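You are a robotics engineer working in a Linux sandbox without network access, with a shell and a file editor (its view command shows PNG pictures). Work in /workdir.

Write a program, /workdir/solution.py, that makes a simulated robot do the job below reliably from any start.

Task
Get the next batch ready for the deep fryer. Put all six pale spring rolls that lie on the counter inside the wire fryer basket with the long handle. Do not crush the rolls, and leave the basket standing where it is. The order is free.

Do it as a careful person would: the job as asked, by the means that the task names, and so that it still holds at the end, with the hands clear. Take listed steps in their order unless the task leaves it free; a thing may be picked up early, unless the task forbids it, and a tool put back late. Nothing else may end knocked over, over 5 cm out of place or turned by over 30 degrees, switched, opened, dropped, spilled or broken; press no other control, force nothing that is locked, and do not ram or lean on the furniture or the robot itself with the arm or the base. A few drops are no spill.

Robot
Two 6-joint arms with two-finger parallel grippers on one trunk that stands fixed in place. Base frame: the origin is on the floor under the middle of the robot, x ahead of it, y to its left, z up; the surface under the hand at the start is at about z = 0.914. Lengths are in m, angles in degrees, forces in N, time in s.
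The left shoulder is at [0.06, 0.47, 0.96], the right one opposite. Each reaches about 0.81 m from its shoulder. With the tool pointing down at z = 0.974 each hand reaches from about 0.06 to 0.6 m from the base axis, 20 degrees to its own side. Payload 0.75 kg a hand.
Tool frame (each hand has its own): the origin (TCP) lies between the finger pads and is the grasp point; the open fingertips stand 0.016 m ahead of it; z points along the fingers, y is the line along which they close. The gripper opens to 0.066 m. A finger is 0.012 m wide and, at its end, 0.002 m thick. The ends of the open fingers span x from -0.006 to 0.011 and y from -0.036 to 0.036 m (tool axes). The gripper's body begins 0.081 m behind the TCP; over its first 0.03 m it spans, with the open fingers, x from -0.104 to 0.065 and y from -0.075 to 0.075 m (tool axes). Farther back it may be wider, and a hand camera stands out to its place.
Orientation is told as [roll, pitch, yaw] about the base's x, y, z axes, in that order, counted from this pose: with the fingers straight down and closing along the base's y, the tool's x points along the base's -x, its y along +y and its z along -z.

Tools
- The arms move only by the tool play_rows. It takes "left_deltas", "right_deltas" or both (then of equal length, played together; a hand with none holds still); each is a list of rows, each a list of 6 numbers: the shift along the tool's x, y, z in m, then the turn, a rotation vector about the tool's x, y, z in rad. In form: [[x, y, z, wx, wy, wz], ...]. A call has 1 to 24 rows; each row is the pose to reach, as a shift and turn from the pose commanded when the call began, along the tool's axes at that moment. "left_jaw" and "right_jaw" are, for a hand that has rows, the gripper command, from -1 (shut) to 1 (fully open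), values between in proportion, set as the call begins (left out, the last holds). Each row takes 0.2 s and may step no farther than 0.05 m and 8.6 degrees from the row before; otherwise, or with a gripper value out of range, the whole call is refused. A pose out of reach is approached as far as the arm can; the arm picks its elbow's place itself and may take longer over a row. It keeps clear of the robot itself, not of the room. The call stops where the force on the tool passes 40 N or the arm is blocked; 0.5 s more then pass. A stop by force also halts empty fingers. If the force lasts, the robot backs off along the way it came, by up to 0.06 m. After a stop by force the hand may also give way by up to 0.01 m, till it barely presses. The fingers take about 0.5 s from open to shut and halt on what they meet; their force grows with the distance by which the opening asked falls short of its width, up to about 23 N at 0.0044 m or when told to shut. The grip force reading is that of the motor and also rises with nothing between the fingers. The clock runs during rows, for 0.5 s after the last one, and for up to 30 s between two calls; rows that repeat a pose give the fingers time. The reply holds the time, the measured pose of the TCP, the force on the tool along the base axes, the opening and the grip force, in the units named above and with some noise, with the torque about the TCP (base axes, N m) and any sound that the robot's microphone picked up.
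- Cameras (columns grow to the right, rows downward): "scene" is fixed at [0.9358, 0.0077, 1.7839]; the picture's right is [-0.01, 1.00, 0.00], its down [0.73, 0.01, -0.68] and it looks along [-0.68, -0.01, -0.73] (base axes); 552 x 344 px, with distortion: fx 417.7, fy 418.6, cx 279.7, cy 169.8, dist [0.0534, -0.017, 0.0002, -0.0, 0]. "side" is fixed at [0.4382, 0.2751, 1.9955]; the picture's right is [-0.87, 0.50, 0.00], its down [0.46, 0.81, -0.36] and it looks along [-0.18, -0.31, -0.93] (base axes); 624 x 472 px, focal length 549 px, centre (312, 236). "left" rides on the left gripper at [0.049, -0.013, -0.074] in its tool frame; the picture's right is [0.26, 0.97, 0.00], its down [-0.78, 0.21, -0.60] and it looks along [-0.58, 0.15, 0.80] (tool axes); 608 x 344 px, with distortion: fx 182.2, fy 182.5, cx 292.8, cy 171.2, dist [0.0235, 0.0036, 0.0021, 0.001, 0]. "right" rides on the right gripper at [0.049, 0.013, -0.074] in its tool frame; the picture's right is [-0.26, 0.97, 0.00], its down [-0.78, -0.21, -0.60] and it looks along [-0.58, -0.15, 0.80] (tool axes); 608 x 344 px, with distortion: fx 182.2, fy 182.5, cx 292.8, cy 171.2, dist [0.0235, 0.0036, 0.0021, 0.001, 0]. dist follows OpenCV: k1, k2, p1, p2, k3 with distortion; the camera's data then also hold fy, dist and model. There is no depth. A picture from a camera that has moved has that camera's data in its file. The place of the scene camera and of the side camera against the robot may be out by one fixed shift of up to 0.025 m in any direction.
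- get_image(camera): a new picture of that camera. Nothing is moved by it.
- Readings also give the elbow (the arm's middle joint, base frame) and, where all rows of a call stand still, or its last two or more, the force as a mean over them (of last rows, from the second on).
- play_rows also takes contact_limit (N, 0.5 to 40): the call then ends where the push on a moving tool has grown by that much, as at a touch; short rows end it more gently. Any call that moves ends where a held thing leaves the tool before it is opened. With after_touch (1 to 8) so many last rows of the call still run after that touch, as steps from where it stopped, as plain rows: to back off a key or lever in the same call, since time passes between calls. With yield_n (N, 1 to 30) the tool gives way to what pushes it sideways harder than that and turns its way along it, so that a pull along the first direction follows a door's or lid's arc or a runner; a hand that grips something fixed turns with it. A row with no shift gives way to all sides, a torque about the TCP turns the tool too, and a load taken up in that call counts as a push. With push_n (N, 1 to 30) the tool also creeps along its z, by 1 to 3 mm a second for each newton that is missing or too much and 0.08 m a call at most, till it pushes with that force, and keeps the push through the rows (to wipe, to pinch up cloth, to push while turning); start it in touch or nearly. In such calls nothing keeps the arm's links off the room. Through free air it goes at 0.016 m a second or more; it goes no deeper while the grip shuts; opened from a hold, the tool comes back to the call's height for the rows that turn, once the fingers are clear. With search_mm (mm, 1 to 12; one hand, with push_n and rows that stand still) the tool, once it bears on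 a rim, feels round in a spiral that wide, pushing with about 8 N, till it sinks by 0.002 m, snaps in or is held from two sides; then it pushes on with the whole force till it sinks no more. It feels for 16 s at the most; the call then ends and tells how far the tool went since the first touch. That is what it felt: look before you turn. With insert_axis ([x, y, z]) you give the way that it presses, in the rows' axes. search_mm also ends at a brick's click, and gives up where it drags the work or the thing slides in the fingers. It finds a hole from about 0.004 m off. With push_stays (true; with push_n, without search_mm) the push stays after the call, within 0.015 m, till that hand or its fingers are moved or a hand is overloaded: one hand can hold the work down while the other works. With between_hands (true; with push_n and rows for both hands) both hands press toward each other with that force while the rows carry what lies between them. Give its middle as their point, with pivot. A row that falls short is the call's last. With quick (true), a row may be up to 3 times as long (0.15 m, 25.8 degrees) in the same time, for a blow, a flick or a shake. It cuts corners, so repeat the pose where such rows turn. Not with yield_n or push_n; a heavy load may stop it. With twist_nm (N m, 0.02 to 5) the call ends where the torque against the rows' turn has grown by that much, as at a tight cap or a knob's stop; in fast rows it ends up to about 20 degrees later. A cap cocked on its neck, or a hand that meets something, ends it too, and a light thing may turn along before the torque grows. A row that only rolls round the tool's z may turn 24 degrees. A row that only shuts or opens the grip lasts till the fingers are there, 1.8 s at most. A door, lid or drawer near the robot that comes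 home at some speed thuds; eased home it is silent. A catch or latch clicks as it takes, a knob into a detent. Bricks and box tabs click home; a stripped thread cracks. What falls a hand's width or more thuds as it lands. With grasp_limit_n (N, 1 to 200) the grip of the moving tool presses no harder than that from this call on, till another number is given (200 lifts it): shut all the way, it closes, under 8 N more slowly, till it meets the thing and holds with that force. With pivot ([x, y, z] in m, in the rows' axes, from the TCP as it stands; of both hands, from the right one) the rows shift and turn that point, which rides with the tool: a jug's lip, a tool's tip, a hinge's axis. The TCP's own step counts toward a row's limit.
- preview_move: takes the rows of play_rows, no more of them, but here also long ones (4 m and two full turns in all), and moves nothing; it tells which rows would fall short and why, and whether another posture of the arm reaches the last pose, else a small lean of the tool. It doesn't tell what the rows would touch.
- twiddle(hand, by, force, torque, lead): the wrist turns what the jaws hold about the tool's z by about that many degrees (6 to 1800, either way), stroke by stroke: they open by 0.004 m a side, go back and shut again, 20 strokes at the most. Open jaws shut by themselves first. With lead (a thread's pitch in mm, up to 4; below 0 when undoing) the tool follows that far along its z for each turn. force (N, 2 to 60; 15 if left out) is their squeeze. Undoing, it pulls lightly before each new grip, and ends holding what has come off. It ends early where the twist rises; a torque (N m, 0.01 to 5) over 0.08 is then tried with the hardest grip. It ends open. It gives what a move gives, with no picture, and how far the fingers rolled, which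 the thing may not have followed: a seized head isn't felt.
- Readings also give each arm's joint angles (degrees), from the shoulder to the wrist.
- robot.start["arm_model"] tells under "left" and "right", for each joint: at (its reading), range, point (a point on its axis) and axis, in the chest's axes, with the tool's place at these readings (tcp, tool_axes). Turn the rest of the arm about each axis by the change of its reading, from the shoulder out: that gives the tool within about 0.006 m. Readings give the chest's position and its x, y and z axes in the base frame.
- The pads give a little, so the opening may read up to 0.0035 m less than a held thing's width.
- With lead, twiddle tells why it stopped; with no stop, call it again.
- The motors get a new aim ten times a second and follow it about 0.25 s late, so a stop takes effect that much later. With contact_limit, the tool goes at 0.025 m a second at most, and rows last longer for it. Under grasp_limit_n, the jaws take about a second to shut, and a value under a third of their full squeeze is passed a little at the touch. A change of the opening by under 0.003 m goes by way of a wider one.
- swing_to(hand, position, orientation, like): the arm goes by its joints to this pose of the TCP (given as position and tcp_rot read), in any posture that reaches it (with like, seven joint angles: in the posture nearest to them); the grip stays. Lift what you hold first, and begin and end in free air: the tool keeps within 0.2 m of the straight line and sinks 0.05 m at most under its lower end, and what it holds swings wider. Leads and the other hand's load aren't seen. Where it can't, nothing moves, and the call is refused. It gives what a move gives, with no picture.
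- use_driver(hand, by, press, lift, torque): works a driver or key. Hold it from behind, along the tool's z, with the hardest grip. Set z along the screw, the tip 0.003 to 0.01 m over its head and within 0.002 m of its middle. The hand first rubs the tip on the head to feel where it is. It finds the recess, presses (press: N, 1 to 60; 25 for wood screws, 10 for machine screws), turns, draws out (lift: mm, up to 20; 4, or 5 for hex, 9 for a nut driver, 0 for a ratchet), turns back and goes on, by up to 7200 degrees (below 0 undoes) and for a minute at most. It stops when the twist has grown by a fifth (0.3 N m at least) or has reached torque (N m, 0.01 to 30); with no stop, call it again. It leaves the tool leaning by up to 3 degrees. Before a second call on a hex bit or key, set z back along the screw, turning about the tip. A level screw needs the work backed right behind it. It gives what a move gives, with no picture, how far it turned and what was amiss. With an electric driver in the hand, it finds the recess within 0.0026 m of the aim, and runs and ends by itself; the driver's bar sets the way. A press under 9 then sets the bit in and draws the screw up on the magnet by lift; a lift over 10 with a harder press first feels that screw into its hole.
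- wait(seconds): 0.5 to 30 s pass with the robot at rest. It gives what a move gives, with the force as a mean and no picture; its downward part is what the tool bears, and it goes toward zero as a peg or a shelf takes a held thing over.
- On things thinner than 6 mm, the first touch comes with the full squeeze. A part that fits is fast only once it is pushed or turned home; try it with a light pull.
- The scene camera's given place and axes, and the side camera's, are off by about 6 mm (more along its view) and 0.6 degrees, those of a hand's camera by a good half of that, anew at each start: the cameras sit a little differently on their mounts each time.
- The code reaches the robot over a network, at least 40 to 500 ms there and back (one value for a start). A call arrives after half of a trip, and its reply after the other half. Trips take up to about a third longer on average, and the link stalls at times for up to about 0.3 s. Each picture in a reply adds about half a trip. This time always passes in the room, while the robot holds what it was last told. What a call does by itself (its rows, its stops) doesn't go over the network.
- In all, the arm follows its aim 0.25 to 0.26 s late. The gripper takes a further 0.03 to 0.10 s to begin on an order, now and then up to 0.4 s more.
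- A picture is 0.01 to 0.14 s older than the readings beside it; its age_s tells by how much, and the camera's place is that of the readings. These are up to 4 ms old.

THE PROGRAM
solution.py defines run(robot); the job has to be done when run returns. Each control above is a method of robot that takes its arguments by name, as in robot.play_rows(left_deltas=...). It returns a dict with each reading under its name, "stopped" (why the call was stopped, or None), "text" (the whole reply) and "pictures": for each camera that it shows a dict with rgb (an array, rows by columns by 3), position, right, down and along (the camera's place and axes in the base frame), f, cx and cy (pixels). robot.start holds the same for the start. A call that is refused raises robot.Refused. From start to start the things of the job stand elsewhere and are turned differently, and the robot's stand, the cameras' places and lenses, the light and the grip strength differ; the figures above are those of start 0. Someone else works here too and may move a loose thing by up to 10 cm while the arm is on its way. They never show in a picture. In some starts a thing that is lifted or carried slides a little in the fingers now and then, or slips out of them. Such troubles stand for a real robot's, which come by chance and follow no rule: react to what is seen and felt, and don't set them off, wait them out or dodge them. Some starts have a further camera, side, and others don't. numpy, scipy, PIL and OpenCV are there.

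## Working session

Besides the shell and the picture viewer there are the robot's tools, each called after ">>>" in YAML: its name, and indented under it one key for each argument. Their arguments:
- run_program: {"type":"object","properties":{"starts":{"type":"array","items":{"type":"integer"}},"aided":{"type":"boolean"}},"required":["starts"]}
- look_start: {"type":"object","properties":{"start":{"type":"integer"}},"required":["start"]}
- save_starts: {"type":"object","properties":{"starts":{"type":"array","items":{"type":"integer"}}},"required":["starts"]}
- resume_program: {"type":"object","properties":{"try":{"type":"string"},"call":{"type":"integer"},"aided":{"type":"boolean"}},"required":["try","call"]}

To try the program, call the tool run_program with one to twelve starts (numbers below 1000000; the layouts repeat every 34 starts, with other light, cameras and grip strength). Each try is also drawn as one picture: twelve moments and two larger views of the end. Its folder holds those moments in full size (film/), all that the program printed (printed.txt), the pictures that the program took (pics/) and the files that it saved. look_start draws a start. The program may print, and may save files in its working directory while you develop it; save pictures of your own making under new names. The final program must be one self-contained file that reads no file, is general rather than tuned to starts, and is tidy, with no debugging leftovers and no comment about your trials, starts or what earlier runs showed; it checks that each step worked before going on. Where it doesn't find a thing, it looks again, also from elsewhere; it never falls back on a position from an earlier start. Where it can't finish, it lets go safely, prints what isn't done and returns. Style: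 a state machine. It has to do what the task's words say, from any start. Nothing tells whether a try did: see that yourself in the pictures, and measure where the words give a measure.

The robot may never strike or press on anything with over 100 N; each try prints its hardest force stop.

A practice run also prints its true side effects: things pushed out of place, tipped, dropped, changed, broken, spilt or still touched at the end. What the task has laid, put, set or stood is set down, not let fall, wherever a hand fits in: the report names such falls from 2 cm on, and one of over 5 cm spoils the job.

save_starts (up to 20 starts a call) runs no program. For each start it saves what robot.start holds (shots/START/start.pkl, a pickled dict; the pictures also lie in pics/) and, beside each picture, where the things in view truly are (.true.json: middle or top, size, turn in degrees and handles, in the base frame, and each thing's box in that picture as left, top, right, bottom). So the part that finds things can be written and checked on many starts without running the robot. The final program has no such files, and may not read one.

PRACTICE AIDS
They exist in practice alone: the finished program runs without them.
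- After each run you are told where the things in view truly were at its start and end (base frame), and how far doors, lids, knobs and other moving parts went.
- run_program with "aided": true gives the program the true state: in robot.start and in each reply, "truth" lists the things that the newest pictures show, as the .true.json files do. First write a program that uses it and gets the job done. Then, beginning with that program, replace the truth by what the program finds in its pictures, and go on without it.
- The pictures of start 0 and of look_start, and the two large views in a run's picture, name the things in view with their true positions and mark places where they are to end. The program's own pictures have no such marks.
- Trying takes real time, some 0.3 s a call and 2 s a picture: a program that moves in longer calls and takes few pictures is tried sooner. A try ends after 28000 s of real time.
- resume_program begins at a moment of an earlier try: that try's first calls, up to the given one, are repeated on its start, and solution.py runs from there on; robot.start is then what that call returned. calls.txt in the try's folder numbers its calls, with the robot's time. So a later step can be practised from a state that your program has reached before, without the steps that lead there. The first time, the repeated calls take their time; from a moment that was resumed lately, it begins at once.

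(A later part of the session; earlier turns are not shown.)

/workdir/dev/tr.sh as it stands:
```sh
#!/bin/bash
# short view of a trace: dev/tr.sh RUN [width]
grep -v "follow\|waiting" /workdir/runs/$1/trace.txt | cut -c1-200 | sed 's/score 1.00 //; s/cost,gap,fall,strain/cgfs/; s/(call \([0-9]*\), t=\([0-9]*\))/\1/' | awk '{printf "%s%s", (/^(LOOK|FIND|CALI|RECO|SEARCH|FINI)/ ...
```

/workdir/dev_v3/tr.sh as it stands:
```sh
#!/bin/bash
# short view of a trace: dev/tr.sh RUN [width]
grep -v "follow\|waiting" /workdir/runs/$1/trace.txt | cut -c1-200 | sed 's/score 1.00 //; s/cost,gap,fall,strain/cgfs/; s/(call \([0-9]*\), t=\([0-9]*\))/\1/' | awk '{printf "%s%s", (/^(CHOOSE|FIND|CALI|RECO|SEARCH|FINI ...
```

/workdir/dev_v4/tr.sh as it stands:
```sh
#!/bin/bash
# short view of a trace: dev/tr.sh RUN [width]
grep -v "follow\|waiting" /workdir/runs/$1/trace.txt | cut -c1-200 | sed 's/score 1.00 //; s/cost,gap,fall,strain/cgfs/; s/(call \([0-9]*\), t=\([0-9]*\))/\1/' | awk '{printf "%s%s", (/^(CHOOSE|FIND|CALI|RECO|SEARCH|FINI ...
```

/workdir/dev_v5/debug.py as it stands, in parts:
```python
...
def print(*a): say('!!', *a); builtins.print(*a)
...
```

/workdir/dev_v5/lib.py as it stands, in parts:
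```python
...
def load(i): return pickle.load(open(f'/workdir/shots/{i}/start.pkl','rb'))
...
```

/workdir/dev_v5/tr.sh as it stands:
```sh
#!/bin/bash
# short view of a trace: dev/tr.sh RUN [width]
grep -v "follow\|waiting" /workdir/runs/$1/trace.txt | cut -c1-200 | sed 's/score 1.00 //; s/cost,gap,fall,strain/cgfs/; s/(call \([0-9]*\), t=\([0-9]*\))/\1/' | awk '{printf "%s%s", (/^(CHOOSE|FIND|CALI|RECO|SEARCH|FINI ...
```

>>> run_program:
  starts: [46,48,54,55,56,60,63,66]
  aided: true

```text
start 46: the program ran to its end; ended at 445 s after 242 calls; force stops 0; side effects: spring roll was dropped, not set down; spring roll was let fall 15 cm into its place; picture: runs/025_start46/film.png
truly, at the start (base frame, m): spring roll middle [0.472, -0.363, 0.926], turned 140.0 degrees; fryer basket top [0.44, 0.0, 0.918], turned 90.0 degrees; spring roll middle [0.508, -0.141, 0.925], turned 166.0 degrees; spring roll middle [0.341, -0.239, 0.926], turned 67.0 degrees; spring roll middle [0.581, 0.198, 0.926], turned 21.0 degrees; spring roll middle [0.444, 0.187, 0.926], turned -12.0 degrees; spring roll middle [0.33, 0.209, 0.927], turned -1.0 degrees; tea towel middle [0.399, 0.41, 0.917], its own corners [[0.304, 0.272, 0.915], [0.31, 0.271, 0.917], [0.31, 0.281, 0.918], [0.307, 0.283, 0.919]], 26% lying open; trivet middle [0.44, 0.72, 0.923], turned -90.0 degrees; raw chicken nugget middle [0.6, -0.47, 0.933], turned -89.0 degrees; kitchen scale tare button middle [0.569, 0.275, 0.933], slid to -0.0 (shut 0.0, open 0.002); raw chicken nugget middle [0.642, -0.436, 0.933], turned 94.0 degrees; raw chicken nugget middle [0.642, -0.504, 0.933], turned -93.0 degrees; dinner plate middle [0.665, -0.47, 0.926], turned -90.0 degrees; kitchen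 scale middle [0.655, 0.33, 0.923], turned -90.0 degrees
truly, at the end (base frame, m): spring roll middle [0.538, 0.032, 0.929], turned 90.0 degrees; fryer basket top [0.44, 0.0, 0.918], turned 90.0 degrees; spring roll middle [0.502, 0.005, 0.953], turned -91.0 degrees; spring roll middle [0.465, 0.009, 0.952], turned 93.0 degrees; spring roll middle [0.452, -0.021, 0.93], turned -87.0 degrees; spring roll middle [0.48, 0.0, 0.931], turned -87.0 degrees; spring roll middle [0.509, -0.001, 0.931], turned -87.0 degrees; tea towel middle [0.399, 0.41, 0.917], its own corners [[0.304, 0.272, 0.915], [0.31, 0.271, 0.917], [0.31, 0.281, 0.918], [0.307, 0.283, 0.919]], 26% lying open; trivet middle [0.44, 0.72, 0.923], turned -90.0 degrees; raw chicken nugget middle [0.6, -0.47, 0.933], turned -89.0 degrees; kitchen scale tare button middle [0.569, 0.275, 0.933], slid to -0.0 (shut 0.0, open 0.002); raw chicken nugget middle [0.642, -0.436, 0.933], turned 94.0 degrees; raw chicken nugget middle [0.642, -0.504, 0.933], turned -93.0 degrees; dinner plate middle [0.665, -0.47, 0.926], turned -90.0 degrees
truly, parts that move: kitchen scale tare button slides from 0 (shut) to 2 (open) mm: -0 at the start, -0 to -0 on the way, -0 at the end; left cupboard door turns from 0 (shut) to 108 (open) degrees: 0 at the start, 0 to 0 on the way, 0 at the end
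CARRY was cut short: emulated slip
CARRY was cut short: emulated slip
Not done: 5 of 6 rolls are known to be in the basket.

start 48: the program ran to its end; ended at 380 s after 208 calls; force stops 0; side effects: none; picture: runs/025_start48/film.png
truly, at the start (base frame, m): spring roll middle [0.549, -0.16, 0.926], turned 56.0 degrees; fryer basket top [0.39, 0.0, 0.918], turned 90.0 degrees; spring roll middle [0.425, -0.222, 0.925], turned 126.0 degrees; spring roll middle [0.289, -0.334, 0.926], turned 30.0 degrees; spring roll middle [0.469, 0.179, 0.926], turned 42.0 degrees; spring roll middle [0.372, 0.187, 0.926], turned 85.0 degrees; spring roll middle [0.272, 0.216, 0.927], turned -159.0 degrees; tea towel middle [0.349, 0.41, 0.917], its own corners [[0.254, 0.272, 0.915], [0.26, 0.271, 0.917], [0.26, 0.281, 0.918], [0.257, 0.283, 0.919]], 26% lying open; raw chicken nugget middle [0.55, -0.47, 0.933], turned -89.0 degrees; trivet middle [0.39, 0.72, 0.923], turned -90.0 degrees; kitchen scale tare button middle [0.519, 0.275, 0.933], slid to -0.0 (shut 0.0, open 0.002); raw chicken nugget middle [0.592, -0.436, 0.933], turned 94.0 degrees; raw chicken nugget middle [0.592, -0.504, 0.933], turned -93.0 degrees; dinner plate middle [0.615, -0.47, 0.926], turned -90.0 degrees; kitchen scale middle [0.605, 0.33, 0.923], turned -90.0 degrees; raw chicken nugget middle [0.641, -0.505, 0.932], turned 87.0 degrees
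truly, at the end (base frame, m): spring roll middle [0.378, 0.008, 0.93], turned 92.0 degrees; fryer basket top [0.39, 0.0, 0.918], turned 90.0 degrees; spring roll middle [0.453, -0.011, 0.955], turned -83.0 degrees; spring roll middle [0.44, 0.001, 0.932], turned 91.0 degrees; spring roll middle [0.468, 0.001, 0.93], turned -89.0 degrees; spring roll middle [0.349, -0.008, 0.931], turned -88.0 degrees; spring roll middle [0.41, -0.01, 0.931], turned 90.0 degrees; tea towel middle [0.349, 0.41, 0.917], its own corners [[0.254, 0.272, 0.915], [0.26, 0.271, 0.917], [0.26, 0.281, 0.918], [0.257, 0.283, 0.919]], 26% lying open; raw chicken nugget middle [0.55, -0.47, 0.933], turned -89.0 degrees; trivet middle [0.39, 0.72, 0.923], turned -90.0 degrees; kitchen scale tare button middle [0.519, 0.275, 0.933], slid to -0.0 (shut 0.0, open 0.002); raw chicken nugget middle [0.592, -0.436, 0.933], turned 94.0 degrees; raw chicken nugget middle [0.592, -0.504, 0.933], turned -93.0 degrees; dinner plate middle [0.615, -0.47, 0.926], turned -90.0 degrees; kitchen scale middle [0.605, 0.33, 0.923], turned -90.0 degrees; raw chicken nugget middle [0.641, -0.505, 0.932], turned 87.0 degrees
truly, parts that move: kitchen scale tare button slides from 0 (shut) to 2 (open) mm: -0 at the start, -0 to -0 on the way, -0 at the end
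Done: 6 rolls are in the basket.

start 54: the program ran to its end; ended at 361 s after 211 calls; force stops 0; side effects: none; picture: runs/025_start54/film.png
truly, at the start (base frame, m): spring roll middle [0.543, -0.149, 0.926], turned -84.0 degrees; fryer basket top [0.39, 0.0, 0.918], turned 90.0 degrees; spring roll middle [0.379, -0.28, 0.925], turned 74.0 degrees; spring roll middle [0.279, -0.325, 0.926], turned 134.0 degrees; spring roll middle [0.545, 0.139, 0.926], turned -18.0 degrees; spring roll middle [0.427, 0.16, 0.926], turned -34.0 degrees; spring roll middle [0.286, 0.172, 0.927], turned -65.0 degrees; tea towel middle [0.349, 0.41, 0.917], its own corners [[0.254, 0.272, 0.915], [0.26, 0.271, 0.917], [0.26, 0.281, 0.918], [0.257, 0.283, 0.919]], 26% lying open; raw chicken nugget middle [0.55, -0.47, 0.933], turned -89.0 degrees; trivet middle [0.39, 0.72, 0.923], turned -90.0 degrees; kitchen scale tare button middle [0.519, 0.275, 0.933], slid to -0.0 (shut 0.0, open 0.002); raw chicken nugget middle [0.592, -0.504, 0.933], turned -93.0 degrees; raw chicken nugget middle [0.592, -0.436, 0.933], turned 94.0 degrees; dinner plate middle [0.615, -0.47, 0.926], turned -90.0 degrees; kitchen scale middle [0.605, 0.33, 0.923], turned -90.0 degrees; raw chicken nugget middle [0.641, -0.505, 0.932], turned 87.0 degrees
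truly, at the end (base frame, m): spring roll middle [0.351, 0.01, 0.93], turned -88.0 degrees; fryer basket top [0.39, 0.0, 0.918], turned 90.0 degrees; spring roll middle [0.41, 0.011, 0.929], turned 92.0 degrees; spring roll middle [0.455, 0.004, 0.93], turned 92.0 degrees; spring roll middle [0.431, 0.012, 0.945], turned 91.0 degrees; spring roll middle [0.399, -0.007, 0.951], turned -87.0 degrees; spring roll middle [0.381, -0.01, 0.931], turned -88.0 degrees; tea towel middle [0.349, 0.41, 0.917], its own corners [[0.254, 0.272, 0.915], [0.26, 0.271, 0.917], [0.26, 0.281, 0.918], [0.257, 0.283, 0.919]], 26% lying open; raw chicken nugget middle [0.55, -0.47, 0.933], turned -89.0 degrees; trivet middle [0.39, 0.72, 0.923], turned -90.0 degrees; kitchen scale tare button middle [0.519, 0.275, 0.933], slid to -0.0 (shut 0.0, open 0.002); raw chicken nugget middle [0.592, -0.504, 0.933], turned -93.0 degrees; raw chicken nugget middle [0.592, -0.436, 0.933], turned 94.0 degrees; dinner plate middle [0.615, -0.47, 0.926], turned -90.0 degrees; kitchen scale middle [0.605, 0.33, 0.923], turned -90.0 degrees; raw chicken nugget middle [0.641, -0.505, 0.932], turned 87.0 degrees
truly, parts that move: kitchen scale tare button slides from 0 (shut) to 2 (open) mm: -0 at the start, -0 to -0 on the way, -0 at the end
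Done: 6 rolls are in the basket.

start 55: the program ran to its end; ended at 645 s after 377 calls; force stops 36, the hardest at 40 N; side effects: none; picture: runs/025_start55/film.png
truly, at the start (base frame, m): spring roll middle [0.57, -0.118, 0.926], turned 164.0 degrees; fryer basket top [0.447, 0.051, 0.918], turned 88.0 degrees; spring roll middle [0.377, -0.281, 0.925], turned -5.0 degrees; spring roll middle [0.405, -0.175, 0.926], turned -141.0 degrees; spring roll middle [0.481, 0.215, 0.926], turned -81.0 degrees; spring roll middle [0.42, 0.26, 0.926], turned -90.0 degrees; spring roll middle [0.356, 0.251, 0.927], turned 62.0 degrees; tea towel middle [0.399, 0.46, 0.917], its own corners [[0.304, 0.322, 0.915], [0.31, 0.321, 0.917], [0.31, 0.331, 0.918], [0.307, 0.333, 0.919]], 26% lying open; raw chicken nugget middle [0.6, -0.42, 0.933], turned -89.0 degrees; kitchen scale tare button middle [0.569, 0.325, 0.933], slid to -0.0 (shut 0.0, open 0.002); trivet middle [0.44, 0.77, 0.923], turned -90.0 degrees; raw chicken nugget middle [0.642, -0.454, 0.933], turned -93.0 degrees; raw chicken nugget middle [0.642, -0.386, 0.933], turned 94.0 degrees; kitchen scale middle [0.655, 0.38, 0.923], turned -90.0 degrees; dinner plate middle [0.665, -0.42, 0.926], turned -90.0 degrees
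truly, at the end (base frame, m): spring roll middle [0.482, 0.059, 0.931], turned -94.0 degrees; fryer basket top [0.447, 0.051, 0.918], turned 88.0 degrees; spring roll middle [0.513, 0.061, 0.929], turned 83.0 degrees; spring roll middle [0.455, 0.024, 0.943], turned -83.0 degrees; spring roll middle [0.395, 0.067, 0.93], turned -86.0 degrees; spring roll middle [0.432, 0.042, 0.93], turned -98.0 degrees; spring roll middle [0.497, 0.057, 0.952], turned -96.0 degrees; tea towel middle [0.399, 0.46, 0.917], its own corners [[0.304, 0.322, 0.915], [0.31, 0.321, 0.917], [0.31, 0.331, 0.918], [0.307, 0.333, 0.919]], 26% lying open; kitchen scale tare button middle [0.569, 0.325, 0.933], slid to -0.0 (shut 0.0, open 0.002); raw chicken nugget middle [0.6, -0.42, 0.933], turned -89.0 degrees; raw chicken nugget middle [0.642, -0.454, 0.933], turned -93.0 degrees; raw chicken nugget middle [0.642, -0.386, 0.933], turned 94.0 degrees; kitchen scale middle [0.655, 0.38, 0.923], turned -90.0 degrees; dinner plate middle [0.665, -0.42, 0.926], turned -90.0 degrees
truly, parts that move: kitchen scale tare button slides from 0 (shut) to 2 (open) mm: -0 at the start, -0 to -0 on the way, -0 at the end; left cupboard door turns from 0 (shut) to 108 (open) degrees: 0 at the start, 0 to 0 on the way, 0 at the end; right cupboard door turns from 0 (shut) to 108 (open) degrees: 0 at the start, 0 to 0 on the way, 0 at the end
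 commanded pose is now the measured one
INSPECT was cut short: stopped in row 4 (right hand): the force on the tool passed its limit at 40 N (the readings are from after the stop); the commanded pose is now the measured one
INSPECT was cut short: stopped in row 4 (right hand): the force on the tool passed its limit at 40 N (the readings are from after the stop); the commanded pose is now the measured one
RECOVER was cut short: stopped in row 1 (right hand): the force on the tool passed its limit at 40 N (the readings are from after the stop); the commanded pose is now the measured one
INSPECT was cut short: stopped in row 4 (right hand): the force on the tool passed its limit at 40 N (the readings are from after the stop); the commanded pose is now the measured one
INSPECT was cut short: stopped in row 3 (right hand): the force on the tool passed its limit at 40 N (the readings are from after the stop); the commanded pose is now the measured one
INSPECT was cut short: stopped in row 3 (right hand): the force on the tool passed its limit at 40 N (the readings are from after the stop); the commanded pose is now the measured one
INSPECT was cut short: stopped in row 3 (right hand): the force on the tool passed its limit at 40 N (the readings are from after the stop); the commanded pose is now the measured one
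INSPECT was cut short: stopped in row 3 (right hand): the force on the tool passed its limit at 40 N (the readings are from after the stop); the commanded pose is now the measured one
INSPECT was cut short: stopped in row 3 (right hand): the force on the tool passed its limit at 40 N (the readings are from after the stop); the commanded pose is now the measured one
INSPECT was cut short: stopped in row 5 (right hand): the force on the tool passed its limit at 40 N (the readings are from after the stop); the commanded pose is now the measured one
INSPECT was cut short: stopped in row 4 (right hand): the force on the tool passed its limit at 40 N (the readings are from after the stop); the commanded pose is now the measured one
INSPECT was cut short: stopped in row 3 (right hand): the force on the tool passed its limit at 40 N (the readings are from after the stop); the commanded pose is now the measured one
INSPECT was cut short: stopped in row 3 (right hand): the force on the tool passed its limit at 40 N (the readings are from after the stop); the commanded pose is now the measured one
CARRY was cut short: emulated slip
Done: 6 rolls are in the basket.

start 56: the program ran to its end; ended at 484 s after 253 calls; force stops 0; side effects: spring roll broken; spring roll was dropped, not set down; spring roll was let fall 3 cm into its place; spring roll was let fall 10 cm into its place; picture: runs/025_start56/film.png
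truly, at the start (base frame, m): spring roll middle [0.482, -0.153, 0.926], turned 168.0 degrees; fryer basket top [0.345, 0.016, 0.918], turned 88.0 degrees; spring roll middle [0.4, -0.24, 0.925], turned 173.0 degrees; spring roll middle [0.28, -0.295, 0.926], turned 156.0 degrees; spring roll middle [0.452, 0.178, 0.926], turned 21.0 degrees; spring roll middle [0.37, 0.21, 0.926], turned -90.0 degrees; spring roll middle [0.286, 0.232, 0.927], turned 169.0 degrees; tea towel middle [0.349, 0.41, 0.917], its own corners [[0.254, 0.272, 0.915], [0.26, 0.271, 0.917], [0.26, 0.281, 0.918], [0.257, 0.283, 0.919]], 26% lying open; raw chicken nugget middle [0.55, -0.47, 0.933], turned -89.0 degrees; trivet middle [0.39, 0.72, 0.923], turned -90.0 degrees; kitchen scale tare button middle [0.519, 0.275, 0.933], slid to -0.0 (shut 0.0, open 0.002); raw chicken nugget middle [0.592, -0.504, 0.933], turned -93.0 degrees; raw chicken nugget middle [0.592, -0.436, 0.933], turned 94.0 degrees; dinner plate middle [0.615, -0.47, 0.926], turned -90.0 degrees; kitchen scale middle [0.605, 0.33, 0.923], turned -90.0 degrees; raw chicken nugget middle [0.641, -0.505, 0.932], turned 87.0 degrees
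truly, at the end (base frame, m): spring roll middle [0.424, 0.014, 0.93], turned -93.0 degrees; fryer basket top [0.345, 0.016, 0.918], turned 88.0 degrees; spring roll middle [0.306, 0.032, 0.929], turned -96.0 degrees; spring roll middle [0.396, 0.017, 0.932], turned 87.0 degrees; spring roll middle [0.326, 0.009, 0.944], turned 103.0 degrees; spring roll middle [0.351, 0.026, 0.95], turned 117.0 degrees; spring roll middle [0.361, 0.023, 0.93], turned 86.0 degrees; tea towel middle [0.349, 0.41, 0.917], its own corners [[0.254, 0.272, 0.915], [0.26, 0.271, 0.917], [0.26, 0.281, 0.918], [0.257, 0.283, 0.919]], 26% lying open; raw chicken nugget middle [0.55, -0.47, 0.933], turned -89.0 degrees; trivet middle [0.39, 0.72, 0.923], turned -90.0 degrees; raw chicken nugget middle [0.592, -0.436, 0.933], turned 94.0 degrees; raw chicken nugget middle [0.592, -0.504, 0.933], turned -93.0 degrees; kitchen scale tare button middle [0.519, 0.275, 0.933], slid to -0.0 (shut 0.0, open 0.002); dinner plate middle [0.615, -0.47, 0.926], turned -90.0 degrees; raw chicken nugget middle [0.641, -0.505, 0.932], turned 87.0 degrees; raw chicken nugget middle [0.64, -0.436, 0.933], turned -87.0 degrees
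truly, parts that move: kitchen scale tare button slides from 0 (shut) to 2 (open) mm: -0 at the start, -0 to -0 on the way, -0 at the end; left cupboard door turns from 0 (shut) to 108 (open) degrees: 0 at the start, 0 to 0 on the way, 0 at the end
CARRY was cut short: emulated slip
CARRY was cut short: emulated slip
Done: 6 rolls are in the basket.

start 60: the program ran to its end; ended at 443 s after 246 calls; force stops 0; side effects: spring roll was dropped, not set down; spring roll was let fall 12 cm into its place; picture: runs/025_start60/film.png
truly, at the start (base frame, m): spring roll middle [0.507, -0.15, 0.926], turned 4.0 degrees; fryer basket top [0.452, -0.012, 0.918], turned 89.0 degrees; spring roll middle [0.391, -0.307, 0.925], turned -104.0 degrees; spring roll middle [0.343, -0.182, 0.926], turned -67.0 degrees; spring roll middle [0.562, 0.18, 0.926], turned 178.0 degrees; spring roll middle [0.435, 0.252, 0.926], turned 60.0 degrees; spring roll middle [0.31, 0.209, 0.927], turned 72.0 degrees; tea towel middle [0.399, 0.46, 0.917], its own corners [[0.304, 0.322, 0.915], [0.31, 0.321, 0.917], [0.31, 0.331, 0.918], [0.307, 0.333, 0.919]], 26% lying open; raw chicken nugget middle [0.6, -0.42, 0.933], turned -89.0 degrees; kitchen scale tare button middle [0.569, 0.325, 0.933], slid to -0.0 (shut 0.0, open 0.002); trivet middle [0.44, 0.77, 0.923], turned -90.0 degrees; raw chicken nugget middle [0.642, -0.454, 0.933], turned -93.0 degrees; raw chicken nugget middle [0.642, -0.386, 0.933], turned 94.0 degrees; kitchen scale middle [0.655, 0.38, 0.923], turned -90.0 degrees; dinner plate middle [0.665, -0.42, 0.926], turned -90.0 degrees
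truly, at the end (base frame, m): spring roll middle [0.494, -0.031, 0.944], turned 91.0 degrees; fryer basket top [0.452, -0.012, 0.918], turned 89.0 degrees; spring roll middle [0.512, -0.017, 0.931], turned -84.0 degrees; spring roll middle [0.44, -0.047, 0.936], turned -102.0 degrees; spring roll middle [0.472, -0.022, 0.93], turned 88.0 degrees; spring roll middle [0.542, -0.019, 0.93], turned -84.0 degrees; spring roll middle [0.421, -0.001, 0.93], turned 72.0 degrees; tea towel middle [0.399, 0.46, 0.917], its own corners [[0.304, 0.322, 0.915], [0.31, 0.321, 0.917], [0.31, 0.331, 0.918], [0.307, 0.333, 0.919]], 26% lying open; raw chicken nugget middle [0.6, -0.42, 0.933], turned -89.0 degrees; kitchen scale tare button middle [0.569, 0.325, 0.933], slid to -0.0 (shut 0.0, open 0.002); raw chicken nugget middle [0.642, -0.454, 0.933], turned -93.0 degrees; raw chicken nugget middle [0.642, -0.386, 0.933], turned 94.0 degrees; kitchen scale middle [0.655, 0.38, 0.923], turned -90.0 degrees; dinner plate middle [0.665, -0.42, 0.926], turned -90.0 degrees
truly, parts that move: kitchen scale tare button slides from 0 (shut) to 2 (open) mm: -0 at the start, -0 to -0 on the way, -0 at the end; left cupboard door turns from 0 (shut) to 108 (open) degrees: 0 at the start, 0 to 0 on the way, 0 at the end
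CARRY was cut short: emulated slip
CARRY was cut short: emulated slip
Done: 6 rolls are in the basket.

start 63: the program ran to its end; ended at 464 s after 265 calls; force stops 0; side effects: spring roll was dropped, not set down; spring roll was let fall 14 cm into its place; picture: runs/025_start63/film.png
truly, at the start (base frame, m): spring roll middle [0.533, -0.263, 0.926], turned -64.0 degrees; fryer basket top [0.415, -0.013, 0.918], turned 92.0 degrees; spring roll middle [0.528, -0.157, 0.925], turned 161.0 degrees; spring roll middle [0.406, -0.297, 0.926], turned 36.0 degrees; spring roll middle [0.552, 0.17, 0.926], turned -73.0 degrees; spring roll middle [0.479, 0.174, 0.926], turned 79.0 degrees; spring roll middle [0.385, 0.226, 0.927], turned -144.0 degrees; tea towel middle [0.449, 0.41, 0.917], its own corners [[0.354, 0.272, 0.915], [0.36, 0.271, 0.917], [0.36, 0.281, 0.918], [0.357, 0.283, 0.919]], 26% lying open; trivet middle [0.49, 0.72, 0.923], turned -90.0 degrees; raw chicken nugget middle [0.65, -0.47, 0.933], turned -89.0 degrees; kitchen scale tare button middle [0.619, 0.275, 0.933], slid to -0.0 (shut 0.0, open 0.002)
truly, at the end (base frame, m): spring roll middle [0.434, -0.021, 0.951], turned -84.0 degrees; fryer basket top [0.415, -0.013, 0.918], turned 92.0 degrees; spring roll middle [0.345, -0.008, 0.929], turned -96.0 degrees; spring roll middle [0.382, -0.002, 0.93], turned 95.0 degrees; spring roll middle [0.427, -0.023, 0.93], turned -84.0 degrees; spring roll middle [0.454, -0.02, 0.933], turned 96.0 degrees; spring roll middle [0.481, -0.005, 0.931], turned -84.0 degrees; tea towel middle [0.449, 0.41, 0.917], its own corners [[0.354, 0.272, 0.915], [0.36, 0.271, 0.917], [0.36, 0.281, 0.918], [0.357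, 0.283, 0.919]], 26% lying open; trivet middle [0.49, 0.72, 0.923], turned -90.0 degrees; raw chicken nugget middle [0.65, -0.47, 0.933], turned -89.0 degrees; kitchen scale tare button middle [0.619, 0.275, 0.933], slid to -0.0 (shut 0.0, open 0.002)
truly, parts that move: kitchen scale tare button slides from 0 (shut) to 2 (open) mm: -0 at the start, -0 to -0 on the way, -0 at the end; left cupboard door turns from 0 (shut) to 108 (open) degrees: 0 at the start, 0 to 0 on the way, 0 at the end
CARRY was cut short: emulated slip
CARRY was cut short: emulated slip
Done: 6 rolls are in the basket.

start 66: the program ran to its end; ended at 376 s after 211 calls; force stops 0; side effects: spring roll was let fall 3 cm into its place; picture: runs/025_start66/film.png
truly, at the start (base frame, m): spring roll middle [0.464, -0.21, 0.926], turned 22.0 degrees; fryer basket top [0.513, 0.018, 0.918], turned 73.0 degrees; spring roll middle [0.436, -0.314, 0.925], turned -17.0 degrees; spring roll middle [0.35, -0.247, 0.926], turned -9.0 degrees; spring roll middle [0.518, 0.213, 0.926], turned -72.0 degrees; spring roll middle [0.415, 0.227, 0.926], turned -98.0 degrees; spring roll middle [0.328, 0.27, 0.927], turned -150.0 degrees; tea towel middle [0.399, 0.46, 0.917], its own corners [[0.304, 0.322, 0.915], [0.31, 0.321, 0.917], [0.31, 0.331, 0.918], [0.307, 0.333, 0.919]], 26% lying open; raw chicken nugget middle [0.6, -0.42, 0.933], turned -89.0 degrees; kitchen scale tare button middle [0.569, 0.325, 0.933], slid to -0.0 (shut 0.0, open 0.002); trivet middle [0.44, 0.77, 0.923], turned -90.0 degrees; raw chicken nugget middle [0.642, -0.454, 0.933], turned -93.0 degrees; raw chicken nugget middle [0.642, -0.386, 0.933], turned 94.0 degrees; kitchen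 scale middle [0.655, 0.38, 0.923], turned -90.0 degrees; dinner plate middle [0.665, -0.42, 0.926], turned -90.0 degrees
truly, at the end (base frame, m): spring roll middle [0.598, 0.01, 0.93], turned 65.0 degrees; fryer basket top [0.513, 0.018, 0.918], turned 73.0 degrees; spring roll middle [0.538, 0.031, 0.929], turned 76.0 degrees; spring roll middle [0.552, -0.06, 0.93], turned -8.0 degrees; spring roll middle [0.513, 0.044, 0.944], turned -54.0 degrees; spring roll middle [0.447, 0.127, 1.031], turned -163.0 degrees; spring roll middle [0.56, 0.004, 0.933], turned -105.0 degrees; tea towel middle [0.399, 0.46, 0.917], its own corners [[0.304, 0.322, 0.915], [0.31, 0.321, 0.917], [0.31, 0.331, 0.918], [0.307, 0.333, 0.919]], 26% lying open; raw chicken nugget middle [0.6, -0.42, 0.933], turned -89.0 degrees; kitchen scale tare button middle [0.569, 0.325, 0.933], slid to -0.0 (shut 0.0, open 0.002); trivet middle [0.44, 0.77, 0.923], turned -90.0 degrees; raw chicken nugget middle [0.642, -0.454, 0.933], turned -93.0 degrees; raw chicken nugget middle [0.642, -0.386, 0.933], turned 94.0 degrees; dinner plate middle [0.665, -0.42, 0.926], turned -90.0 degrees; kitchen scale middle [0.655, 0.38, 0.923], turned -90.0 degrees
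truly, parts that move: kitchen scale tare button slides from 0 (shut) to 2 (open) mm: -0 at the start, -0 to -0 on the way, -0 at the end; dial turns from 0 (shut) to 355 (open) degrees: 0 at the start, 0 to 0 on the way, 0 at the end; tomato ketchup bottle flip lid turns from 0 (shut) to 150 (open) degrees: -0 at the start, -0 to -0 on the way, -0 at the end; left cupboard door turns from 0 (shut) to 108 (open) degrees: 0 at the start, 0 to 0 on the way, 0 at the end
CARRY was cut short: emulated slip
CARRY was cut short: emulated slip
Not done: 5 of 6 rolls are known to be in the basket.
```

```bash
cd /workdir && dev/tr.sh 025_start55 700 | sed 's/stopped: stopped in row/row/; s/(right hand): the force on the tool passed its limit at 40 N (the readings are from after the stop); the commanded pose is now the measured one//g' | cut -c1-620 | awk 'NR<12 || NR>36'; python3 - <<'E'
import pickle, numpy as np
np.set_printoptions(precision=3,suppress=True,linewidth=200)
D=pickle.load(open('runs/025_start55/log.pkl','rb'))
first=[m['n'] for m in D['moves'] if m['reply']['stopped']][0]
for m in D['moves']:
    if first-6<=m['n']<=first+24:
        r=m['reply']; k=m['kw']
        print(m['n'],m['state'],m['name'],len(k.get('right_deltas',[])),r['right_position'],r['right_joint angles'],r['right_contact_force'],r['right_width'],r['stopped'] and r['stopped'][:17])
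E
```

```text
FIND_BASKET 0 | basket at [438.6 35.9] -0.6 [([0.447, 0.051], -2.0)]
CALIBRATE 2 | basket at [451.5 50. ] -1.6 [([0.447, 0.051], -2.0)] | misfit [0.5 0.4 0.3 0.4 0.5 0.3 0.4 0.3 0.6 0.5] shares [0.71, 0.71] | left [-0.1 0.2 0.2 3. -1.8 -1.4 -0.6 -1.5 -0.7 -0.8 0.5 1.3 0.2 0.2 0.1] | right [-0.7 0.2 -0.5 1.3 -0.8 1.6 0.5 1.3 2.5 2.3 1.9 -5.3 0.2 0.2 0. ]
LOOK 31 |SCENARIO {('carry', 2): ('drop_at', 0, 0.108, 0), ('carry', 5): ('slip', 0.0)} |CHOOSE 33 | plan right [ 389.4 -280.2] [ 54.9 11.1 86.4 -11.8 -39.4 3. 18.4 -16.3] cost 16 |APPROACH 33 | sight 35 [ 379.3 -281.5] -4 al -2 ac 0 z -1 yaw -1 tilt 1 | way [ 0. 0. 62. 0. 18.4 -16.3] cost,gap [ 2. 166.4] |GRASP 36 | sight 39 [ 378.8 -281.5] -5 al -2 ac 0 z -1 yaw 0 tilt 1 | close 45 -> 0.0254 4.8 N |CARRY 47 | held 49 [18.8 2.1 18.7] slid 0.0 w 0.0238 true [16.7 4.4 -0.5] | place [ 55.7 10.9 87.6 -11.6 -39.4 3. 18.7 0. ] cgfs [13.7 18. 12.3 0. ] |SET_DOWN 50 |INSPECT 58 | laid 4/-1 true inside 1
LOOK 60 |CHOOSE 62 | plan right [ 406.7 -179.1] [ 32.2 10.7 88.3 -10.3 -33.8 3. 18.1 -18. ] cost 18 |APPROACH 62 | sight 64 [ 409.3 -175.4] 39 al -3 ac 3 z 0 yaw 0 tilt 0 | way [ 0. 0. 62. 0. 18.1 -18. ] cost,gap [ 2.3 65.3] |GRASP 65 | sight 68 [ 407.7 -175.9] 40 al -2 ac 2 z 0 yaw -1 tilt 0 | close 71 -> 0.0261 4.8 N |TROUBLE carry drop_at [0, 0.108, 0] | call 75 stopped: None ['heard: thud'] |!! CARRY was cut short: emulated slip
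RECOVER 76 |INSPECT 78 | call 79 row 4  [] |!! INSPECT was cut short: stopped in row 4 
RECOVER 79 |INSPECT 82 | call 83 row 4  [] |!! INSPECT was cut short: stopped in row 4 
RECOVER 83 |INSPECT 86 | call 87 row 3  [] |!! INSPECT was cut short: stopped in row 3 
RECOVER 87 | call 88 stopped: stopped  [] |INSPECT 90 | call 91 row 4  [] |!! INSPECT was cut short: stopped in row 4 
RECOVER 91 |INSPECT 94 | call 95 row 3  [] |!! INSPECT was cut short: stopped in row 3 
RECOVER 95 |INSPECT 98 | call 99 row 4  [] |!! INSPECT was cut short: stopped in row 4 
LOOK 247 |CHOOSE 249 | plan left [484.7 216.5] [ 42. -1.1 -92.1 0.3 20.3 3. 8. -13.9] cost 23 |APPROACH 249 | sight 252 [482.8 211. ] 100 al 4 ac 1 z 0 yaw -1 tilt 2 | way [ 0. 0. 62. 0. 8. -13.9] cost,gap [ 1.4 14.8] |GRASP 253 | sight 256 [482.8 211. ] 100 al 4 ac 1 z 0 yaw -1 tilt 2 | close 259 -> 0.0257 3.9 N |TROUBLE carry slip [0.0] | call 263 stopped: None ['heard: thud'] |!! CARRY was cut short: emulated slip
RECOVER 264 |INSPECT 266 | laid 5/-1 6/1 5/0 true inside 3
LOOK 268 |CHOOSE 270 | plan left [358.1 245. ] [ 41.7 4.9 -90. 0.1 21.6 3. -0. 3.2] cost 22 |APPROACH 270 | sight 272 [358.7 247.3] 62 al 2 ac 4 z 1 yaw 0 tilt 0 | way [ 0. 0. 62. 0. -0. 3.2] cost,gap [ 0.6 39.9] |GRASP 273 | sight 276 [358. 246.6] 61 al 3 ac 4 z 1 yaw 1 tilt 0 | close 279 -> 0.0261 4.5 N |CARRY 281 | held 283 [ 0.6 3.4 -0.4] slid 0.0 w 0.0251 true [ 3.9 -2.2 0.6] | place [ 37.5 4.5 -90.2 -0.7 20.7 3. -0.4 0. ] cgfs [22.2 18. 9.8 0. ] |SET_DOWN 284 |INSPECT 292 | laid 7/-1 7/1 6/0 5/-1 true inside 4
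LOOK 294 |CHOOSE 296 | plan left [486.1 212.4] [-47.2 10. 89.9 -1.8 11.3 11.4 -1.9 -20.4] cost 33 |APPROACH 296 | sight 299 [487.2 212.9] 105 al 3 ac 2 z 0 yaw -0 tilt 2 | way [ 0. 0. 62. 0. -1.9 -20.4] cost,gap [ 2.2 39.5] |GRASP 300 | sight 303 [487.4 211.4] 105 al 4 ac 1 z 0 yaw 0 tilt 2 | close 306 -> 0.0238 4.0 N |CARRY 308 | held 310 [25.3 3.9 -1.8] slid 0.0 w 0.0238 true [20.5 4. 4. ] | place [-50.6 10.1 96. -4.2 14.1 7. -1.8 0. ] cgfs [32.2 12.1 10.4 0. ] |SET_DOWN 311 |INSPECT 319 | laid 5/-1 5/1 5/0 5/-1 5/0 true inside 5
LOOK 321 |CHOOSE 323 | plan right [453.2 -55.9] RELAY [ 355. -145.] 150.0 (0, 0) cost 121 |APPROACH 324 | sight 326 [448.5 -55.9] -1 al -3 ac 3 z 0 yaw -1 tilt 0 | way [ 0. 32. 40. -5. 0. 0.] cost,gap [75.2 9. ] |GRASP 327 | sight 331 [448.5 -55.9] -1 al -3 ac 3 z 0 yaw -1 tilt 0 | close 334 -> 0.0224 4.7 N |LAY_ASIDE 336 | held 339 [ 2.3 17.5 0.5] slid 0.0 w 0.0224 true [ 0.3 1.2 20.3]
LOOK 346 |CHOOSE 348 | plan left [ 355. -145.] [ 7.1 -19.9 -64.7 18.1 3.5 3. 35.2 18.7] cost 48 |APPROACH 349 | sight 351 [ 356.5 -142.7] 153 al 3 ac -1 z 0 yaw -2 tilt 0 | way [ 1. 0. 62. 0. 35.2 18.7] cost,gap [14.8 10. ] |GRASP 352 | sight 355 [ 354. -141.7] 152 al 1 ac -2 z 0 yaw -1 tilt 0 | close 358 -> 0.0248 4.3 N |CARRY 360 | held 363 [-12.6 15.7 35.2] slid 0.0 w 0.0248 true [-14.5 -2. 17.5] | place [ 7. -20. -64.3 17.5 3. 3. 35.2 0. ] cgfs [34.2 18. 5.5 0. ] |SET_DOWN 364 |INSPECT 372 | laid 5/-1 6/1 4/0 5/-1 5/0 3/-4 true inside 6
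LOOK 374 |CHOOSE 376
SEARCH 376
FINISH 377 |!! Done: 6 rolls are in the basket. |real 1155 s, cpu 108 s

73 grasp play_rows 6 [0.4047, -0.1789, 0.9892] [40.8, 8.1, 0.0, 95.0, -1.5, 60.1, 0.0] [-1.2, -0.9, -9.8] 0.0248 None
74 grasp play_rows 14 [0.4676, -0.0579, 1.0434] [50.4, 50.7, 0.0, 13.8, -15.4, 104.1, 45.0] [1.0, 1.5, 2.3] 0.0248 None
75 grasp play_rows 2 [0.4664, -0.0584, 1.0407] [50.6, 50.9, 0.0, 13.9, -15.9, 104.5, 45.0] [-6.5, -7.3, -0.6] 0.0498 None
76 grasp play_rows 5 [0.466, -0.0578, 1.0418] [50.6, 51.7, 0.0, 12.1, -15.7, 105.3, 45.0] [-3.3, -3.0, 1.1] 0.0 None
77 recover play_rows 5 [0.4601, -0.0647, 1.0873] [50.6, 47.6, 0.0, 11.3, -15.7, 106.0, 45.0] [1.4, 1.5, -3.9] 0.0 None
78 recover play_rows 2 [0.4602, -0.0645, 1.087] [50.6, 47.9, 0.0, 10.7, -15.7, 106.2, 44.5] [1.1, 0.7, -5.3] 0.0657 None
79 inspect play_rows 8 [0.4391, -0.047, 1.1118] [50.7, 47.1, 0.0, 6.5, -7.5, 106.9, 57.9] [14.0, 16.0, 15.6] 0.0657 stopped in row 4 
80 recover swing_to 0 [0.4401, -0.0457, 1.0984] [50.7, 48.2, 0.0, 7.0, -7.5, 107.2, 57.9] [1.0, 0.9, 1.3] 0.0657 None
81 recover play_rows 3 [0.4361, -0.0505, 1.1229] [50.7, 44.9, 0.0, 8.6, -7.5, 106.4, 57.9] [0.7, 0.9, -5.2] 0.0657 None
82 recover play_rows 2 [0.4361, -0.0505, 1.1233] [50.7, 44.9, 0.0, 8.6, -7.5, 106.4, 57.9] [0.5, 1.4, -5.2] 0.0657 None
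83 inspect play_rows 6 [0.4096, -0.039, 1.1346] [54.7, 44.9, 0.0, 6.1, -11.0, 108.8, 56.9] [9.4, 12.2, 14.1] 0.0657 stopped in row 4 
84 recover swing_to 0 [0.4109, -0.0385, 1.1272] [54.6, 45.1, 0.0, 7.1, -10.8, 108.7, 57.0] [5.3, 7.0, 10.2] 0.0657 None
85 recover play_rows 3 [0.4071, -0.0434, 1.1454] [54.7, 43.7, 0.0, 6.2, -11.2, 109.2, 57.0] [-3.0, -5.5, -11.9] 0.0657 None
86 recover play_rows 2 [0.407, -0.0434, 1.1457] [54.7, 43.7, 0.0, 6.2, -11.2, 109.2, 57.0] [-0.6, -2.0, -7.2] 0.0657 None
87 inspect play_rows 9 [0.4152, -0.0452, 1.1512] [51.8, 42.9, 0.0, 6.4, -5.0, 107.6, 63.3] [0.1, 0.5, -0.8] 0.0657 stopped in row 3 
88 recover swing_to 0 [0.4141, -0.0469, 1.1475] [51.9, 43.0, 0.0, 6.9, -5.4, 108.2, 63.0] [-4.0, -5.9, -8.0] 0.0657 stopped (right ha
89 recover play_rows 3 [0.4089, -0.0568, 1.1758] [51.8, 38.8, 0.0, 9.3, -5.8, 107.3, 62.6] [-0.9, -1.9, -7.9] 0.0657 None
90 recover play_rows 2 [0.4092, -0.057, 1.1741] [51.8, 38.7, 0.0, 9.9, -5.8, 107.1, 62.6] [-0.6, 0.4, -6.9] 0.0657 None
91 inspect play_rows 5 [0.4017, -0.0565, 1.1821] [54.1, 40.2, 0.0, 5.3, -10.6, 109.5, 68.7] [14.5, 20.5, 24.5] 0.0657 stopped in row 4 
92 recover swing_to 0 [0.4028, -0.055, 1.1749] [54.1, 40.5, 0.0, 6.2, -10.6, 109.4, 68.8] [5.7, 7.0, 11.6] 0.0657 None
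93 recover play_rows 3 [0.3976, -0.0616, 1.1935] [54.2, 37.6, 0.0, 7.9, -10.5, 108.8, 68.9] [-2.8, -4.3, -11.9] 0.0657 None
94 recover play_rows 2 [0.3975, -0.0617, 1.1933] [54.2, 37.5, 0.0, 8.2, -10.5, 108.7, 68.9] [-1.9, -3.3, -11.5] 0.0657 None
95 inspect play_rows 6 [0.402, -0.0461, 1.1764] [51.9, 40.9, 0.0, 5.1, -2.4, 108.1, 68.4] [16.5, 19.9, 17.6] 0.0657 stopped in row 3 
96 recover swing_to 0 [0.4029, -0.0439, 1.1655] [52.1, 41.6, 0.0, 5.8, -2.5, 108.3, 68.3] [12.8, 18.3, 21.8] 0.0657 None
97 recover play_rows 3 [0.4002, -0.0525, 1.1881] [51.8, 38.9, 0.0, 6.6, -2.8, 107.7, 68.4] [-5.5, -6.5, -14.7] 0.0657 None
98 recover play_rows 2 [0.4002, -0.0526, 1.1882] [51.8, 38.8, 0.0, 6.7, -2.8, 107.7, 68.4] [-4.3, -5.2, -12.7] 0.0657 None
99 inspect play_rows 6 [0.4131, -0.0507, 1.1847] [48.7, 40.2, 0.0, 5.5, 3.6, 106.0, 72.5] [16.0, 17.4, 18.3] 0.0657 stopped in row 4 
100 recover swing_to 0 [0.4142, -0.0488, 1.1656] [48.8, 41.8, 0.0, 5.9, 3.5, 107.4, 72.5] [17.3, 18.8, 23.4] 0.0657 stopped (right ha
101 recover play_rows 4 [0.4093, -0.0582, 1.1939] [48.5, 36.8, 0.0, 10.1, 3.2, 105.1, 72.0] [-0.3, 1.1, -6.6] 0.0657 None
102 recover play_rows 2 [0.4098, -0.0576, 1.1921] [48.5, 36.8, 0.0, 10.3, 3.2, 105.0, 72.0] [0.5, 0.7, -5.4] 0.0657 None
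103 inspect play_rows 6 [0.4577, -0.0861, 1.1555] [39.1, 43.0, 0.0, 6.3, 14.3, 107.4, 81.7] [22.2, 18.5, 22.0] 0.0657 stopped in row 5 
```

```bash
cd /workdir && dev/tr.sh 025_start56 900; python3 - <<'E'
import pickle, numpy as np
D=pickle.load(open('runs/025_start56/log.pkl','rb'))
for m in D['moves']:
    r=m['reply']
    for s in ('left','right'):
        if s+'_deltas' in m['kw'] and (r[s+'_grasp_force']>6.5 or 'heard' in r['text']): print(m['n'],m['state'],s,r[s+'_width'],r[s+'_grasp_force'],[l for l in r['text'].split('\n') if 'heard' in l])
E
ls runs/025_start56 runs/025_start56/film
```

```text
FIND_BASKET 0 | basket at [345.1 1.2] -2.5 [([0.345, 0.016], -2.0)]
CALIBRATE 2 | basket at [341.2 19.3] -3.0 [([0.345, 0.016], -2.0)] | misfit [0.6 0.9 0.3 0.8 0.4 0.8 0.6 0.5 0.3 0.7] shares [0.81, 0.75] | left [-0.4 -0.2 0.1 -0.7 0.4 4. 0.5 1.2 1.9 -0.5 1.5 -0.9 0.2 0.1 0. ] | right [ 1.2 -0.1 0.7 -3.1 0.7 -0.2 -0.5 -1.4 -0.8 0.2 -1.3 0.4 0.3 0.7 0.1]
LOOK 33 |SCENARIO {('carry', 1): ('drop_at', 0.03, 0.145, 90), ('carry', 6): ('slip', 0.6)} |CHOOSE 35 | plan right [ 275.7 -288.8] [25.8 5.5 89.9 2.4 -7.3 3.1 10.6 -4.9] cost 11 |APPROACH 35 | sight 37 [ 277.7 -293.8] 156 al -3 ac 0 z 0 yaw -0 tilt 0 | way [ 0. 0. 62. 0. 10.6 -4.9] cost,gap [ 0.8 148.8] |GRASP 38 | sight 41 [ 278.1 -293.8] 156 al -2 ac 0 z 0 yaw 0 tilt 0 | close 48 -> 0.0249 4.1 N |TROUBLE carry drop_at [0.03, 0.145, 90] | call 52 stopped: None ['heard: thud'] |!! CARRY was cut short: emulated slip
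RECOVER 53 |INSPECT 55
LOOK 57 |CHOOSE 59 | plan right [ 479.7 -151.3] [ 48.3 -2.9 89.9 -5.4 -18.1 3. 5.3 -16.8] cost 11 |APPROACH 59 | sight 61 [ 480.7 -150.9] 167 al -2 ac 2 z 0 yaw 1 tilt 0 | way [ 1. 0. 62. 0. 5.3 -16.8] cost,gap [ 1.7 25.6] |GRASP 62 | sight 65 [ 477.7 -150.1] 167 al -5 ac 2 z 0 yaw 1 tilt 0 | close 70 -> 0.0229 6.4 N |CARRY 72 | held 74 [23.2 2.8 5.5] slid 0.0 w 0.0226 true [24.4 -2.7 4.6] | place [ 48.4 -2.8 89.9 -8.1 -19.2 3. 5.5 0. ] cgfs [11.4 18.2 9.5 0. ] |SET_DOWN 75 |INSPECT 83 | laid 5/0 true inside 1
LOOK 85 |CHOOSE 87 | plan left [284.6 233.1] [ 9.5 7.6 90.1 2.1 -7.3 3. 8.2 -3.6] cost 15 |APPROACH 88 | sight 91 [283.1 236.2] 170 al -4 ac 4 z 1 yaw -1 tilt 0 | way [ 0. 0. 50. 4. 8.2 -3.6] cost,gap [ 2.7 41.1] |GRASP 92 | sight 96 [283.9 236. ] 170 al -3 ac 4 z 1 yaw -1 tilt 0 | close 103 -> 0.0268 4.3 N |CARRY 105 | held 108 [6.8 6. 7.7] slid 0.0 w 0.0268 true [ 7.2 -4.3 5.9] | place [ 7.6 7.6 90. 1.6 -2. 3. 7.7 0. ] cgfs [12.6 21.2 4.3 0. ] |SET_DOWN 109 |INSPECT 117 | laid 4/0 4/1 true inside 2
LOOK 119 |CHOOSE 121 | plan right [ 394.5 -234.9] [-37. 5.8 90.1 -2.4 17.5 6.6 16.3 -17.5] cost 25 |APPROACH 122 | sight 124 [ 395.3 -237.8] -6 al 5 ac -2 z -1 yaw -1 tilt 1 | way [ 0. 0. 62. 0. 16.3 -17.5] cost,gap [ 2.1 87. ] |GRASP 125 | sight 128 [ 394.7 -237.7] -6 al 6 ac -2 z -1 yaw -1 tilt 1 | close 131 -> 0.0261 3.6 N |CARRY 133 | held 135 [18.7 0.8 16.5] slid 0.0 w 0.0240 true [17.4 -3.3 1.7] | place [-36.6 10.2 90.1 -6. 15.8 4.2 16.5 0. ] cgfs [22.3 18.3 9. 0. ] |SET_DOWN 136 |INSPECT 144 | laid 6/0 5/1 4/-1 true inside 3
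LOOK 146 |CHOOSE 148 | plan right [ 363.1 -128.5] [ 38.2 5.5 89.4 2.3 -12. 5.9 12.1 -4.9] cost 26 |APPROACH 148 | sight 150 [ 363.2 -129.8] 86 al 0 ac -4 z 0 yaw 0 tilt 0 | way [ 0. 0. 62. 0. 12.1 -4.9] cost,gap [ 0.9 24.4] |GRASP 151 | sight 154 [ 363.3 -130.7] 86 al 1 ac -4 z 0 yaw 0 tilt 0 | close 158 -> 0.0270 3.1 N |CARRY 160 | held 162 [ 8.1 4.7 12.3] slid 0.0 w 0.0253 true [ 7.9 -3.1 4.8] | place [ 37.7 4.7 86.7 2.6 -11.5 7.6 12.3 0. ] cgfs [27.6 18.1 13. 0. ] |SET_DOWN 163 |INSPECT 171 | laid 7/0 7/1 5/-1 8/-8 true inside 4
LOOK 173 |CHOOSE 175 | plan left [367. 211.7] [-13.5 -4.1 90. 0.4 2.6 3. -1.4 8.3] cost 27 |APPROACH 176 | sight 178 [368.9 212.3] 90 al -2 ac -1 z 0 yaw 0 tilt 0 | way [ 0. 0. 62. 0. -1.4 8.3] cost,gap [ 0.9 35.6] |GRASP 179 | sight 182 [369.3 211.8] 90 al -2 ac -1 z 0 yaw 0 tilt 0 | close 189 -> 0.0256 4.6 N |TROUBLE carry slip [0.6] |!! CARRY was cut short: emulated slip
RECOVER 194 |INSPECT 196 | laid 6/0 10/1 6/-1 11/-7 true inside 5
LOOK 198 |CHOOSE 200 | plan left [449. 179.6] [-13.6 -3.6 90. -4.3 9.7 3. -5. -18. ] cost 28 |APPROACH 200 | sight 202 [450. 177.8] 20 al 2 ac -1 z 0 yaw 1 tilt 2 | way [ 0. 0. 62. 0. -5. -18.] cost,gap [ 1.9 15.9] |GRASP 204 | sight 207 [448.8 178.3] 19 al 3 ac -1 z 0 yaw 2 tilt 2 | close 216 -> 0.0236 4.3 N |CARRY 218 | held 221 [21.4 8.1 -4.8] slid 0.0 w 0.0236 true [23.4 -5. 7.6] | place [-13.6 -3.5 90. -2.6 5. 3. -4.8 0. ] cgfs [26.4 26.8 4.7 0. ] |SET_DOWN 222 |INSPECT 230 | laid 5/2 22/0 8/-1 9/6 10/-7 6/0 true inside 6
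LOOK 232 |CHOOSE 234
SEARCH 234
FINISH 252 |!! Done: 6 rolls are in the basket. |real 885 s, cpu 69 s

52 grasp right 0.0499 0.0 ['heard: thud']
53 grasp right 0.0 18.4 []
54 recover right 0.0 19.0 []
99 grasp left 0.0413 6.7 []
194 grasp left 0.0 25.7 []
195 recover left 0.0 25.7 []
runs/025_start56:
calls.txt
film
film.png
log.pkl
pics
printed.txt
solution.py
trace.txt

runs/025_start56/film:
00_0s.png
01_40s.png
02_77s.png
03_102s.png
04_141s.png
05_186s.png
06_229s.png
07_284s.png
08_345s.png
09_398s.png
10_452s.png
11_484s.png
```

```bash
cd /workdir && sed -n '50,56p;192,197p' runs/025_start56/calls.txt | cut -c1-160; cat > solution.py <<'E'
def run(robot):
    robot.wait(seconds=0.5)
E
```

```text
50 116.9 s play_rows
51 120.5 s play_rows
52 121.8 s play_rows
53 126.5 s play_rows
54 128.1 s play_rows
55 129.6 s play_rows
56 131.9 s play_rows
192 378.9 s play_rows
193 380.2 s play_rows
194 384.7 s play_rows
195 385.9 s play_rows
196 387.4 s play_rows
197 390.3 s play_rows
```

>>> resume_program:
  try: "025_start56"
  call: 56
  aided: true

```text
start 56: the program ran to its end; ended at 133 s after 1 calls; force stops 0; side effects: spring roll was dropped, not set down; spring roll was let fall 10 cm into its place; picture: runs/026_start56/film.png
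truly, at the start (base frame, m): spring roll middle [0.482, -0.153, 0.926], turned 168.0 degrees; fryer basket top [0.345, 0.016, 0.918], turned 88.0 degrees; spring roll middle [0.4, -0.24, 0.925], turned 173.0 degrees; spring roll middle [0.28, -0.295, 0.926], turned 156.0 degrees; spring roll middle [0.452, 0.178, 0.926], turned 21.0 degrees; spring roll middle [0.37, 0.21, 0.926], turned -90.0 degrees; spring roll middle [0.286, 0.232, 0.927], turned 169.0 degrees; tea towel middle [0.349, 0.41, 0.917], its own corners [[0.254, 0.272, 0.915], [0.26, 0.271, 0.917], [0.26, 0.281, 0.918], [0.257, 0.283, 0.919]], 26% lying open; raw chicken nugget middle [0.55, -0.47, 0.933], turned -89.0 degrees; trivet middle [0.39, 0.72, 0.923], turned -90.0 degrees; kitchen scale tare button middle [0.519, 0.275, 0.933], slid to -0.0 (shut 0.0, open 0.002); raw chicken nugget middle [0.592, -0.504, 0.933], turned -93.0 degrees; raw chicken nugget middle [0.592, -0.436, 0.933], turned 94.0 degrees; dinner plate middle [0.615, -0.47, 0.926], turned -90.0 degrees; kitchen scale middle [0.605, 0.33, 0.923], turned -90.0 degrees; raw chicken nugget middle [0.641, -0.505, 0.932], turned 87.0 degrees
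truly, at the end (base frame, m): spring roll middle [0.482, -0.153, 0.926], turned 168.0 degrees; fryer basket top [0.345, 0.016, 0.918], turned 88.0 degrees; spring roll middle [0.4, -0.24, 0.925], turned 173.0 degrees; spring roll middle [0.367, -0.13, 0.926], turned 86.0 degrees; spring roll middle [0.452, 0.178, 0.926], turned 21.0 degrees; spring roll middle [0.37, 0.21, 0.926], turned -90.0 degrees; spring roll middle [0.286, 0.232, 0.927], turned 169.0 degrees; fryer basket middle [0.447, 0.012, 0.995], turned 88.0 degrees; tea towel middle [0.349, 0.41, 0.917], its own corners [[0.254, 0.272, 0.915], [0.26, 0.271, 0.917], [0.26, 0.281, 0.918], [0.257, 0.283, 0.919]], 26% lying open; trivet middle [0.39, 0.72, 0.923], turned -90.0 degrees; kitchen scale tare button middle [0.519, 0.275, 0.933], slid to -0.0 (shut 0.0, open 0.002); kitchen scale middle [0.605, 0.33, 0.923], turned -90.0 degrees; oven glove middle [0.649, 0.571, 0.928], turned 5.0 degrees
truly, parts that move: kitchen scale tare button slides from 0 (shut) to 2 (open) mm: -0 at the start, -0 to -0 on the way, -0 at the end
```

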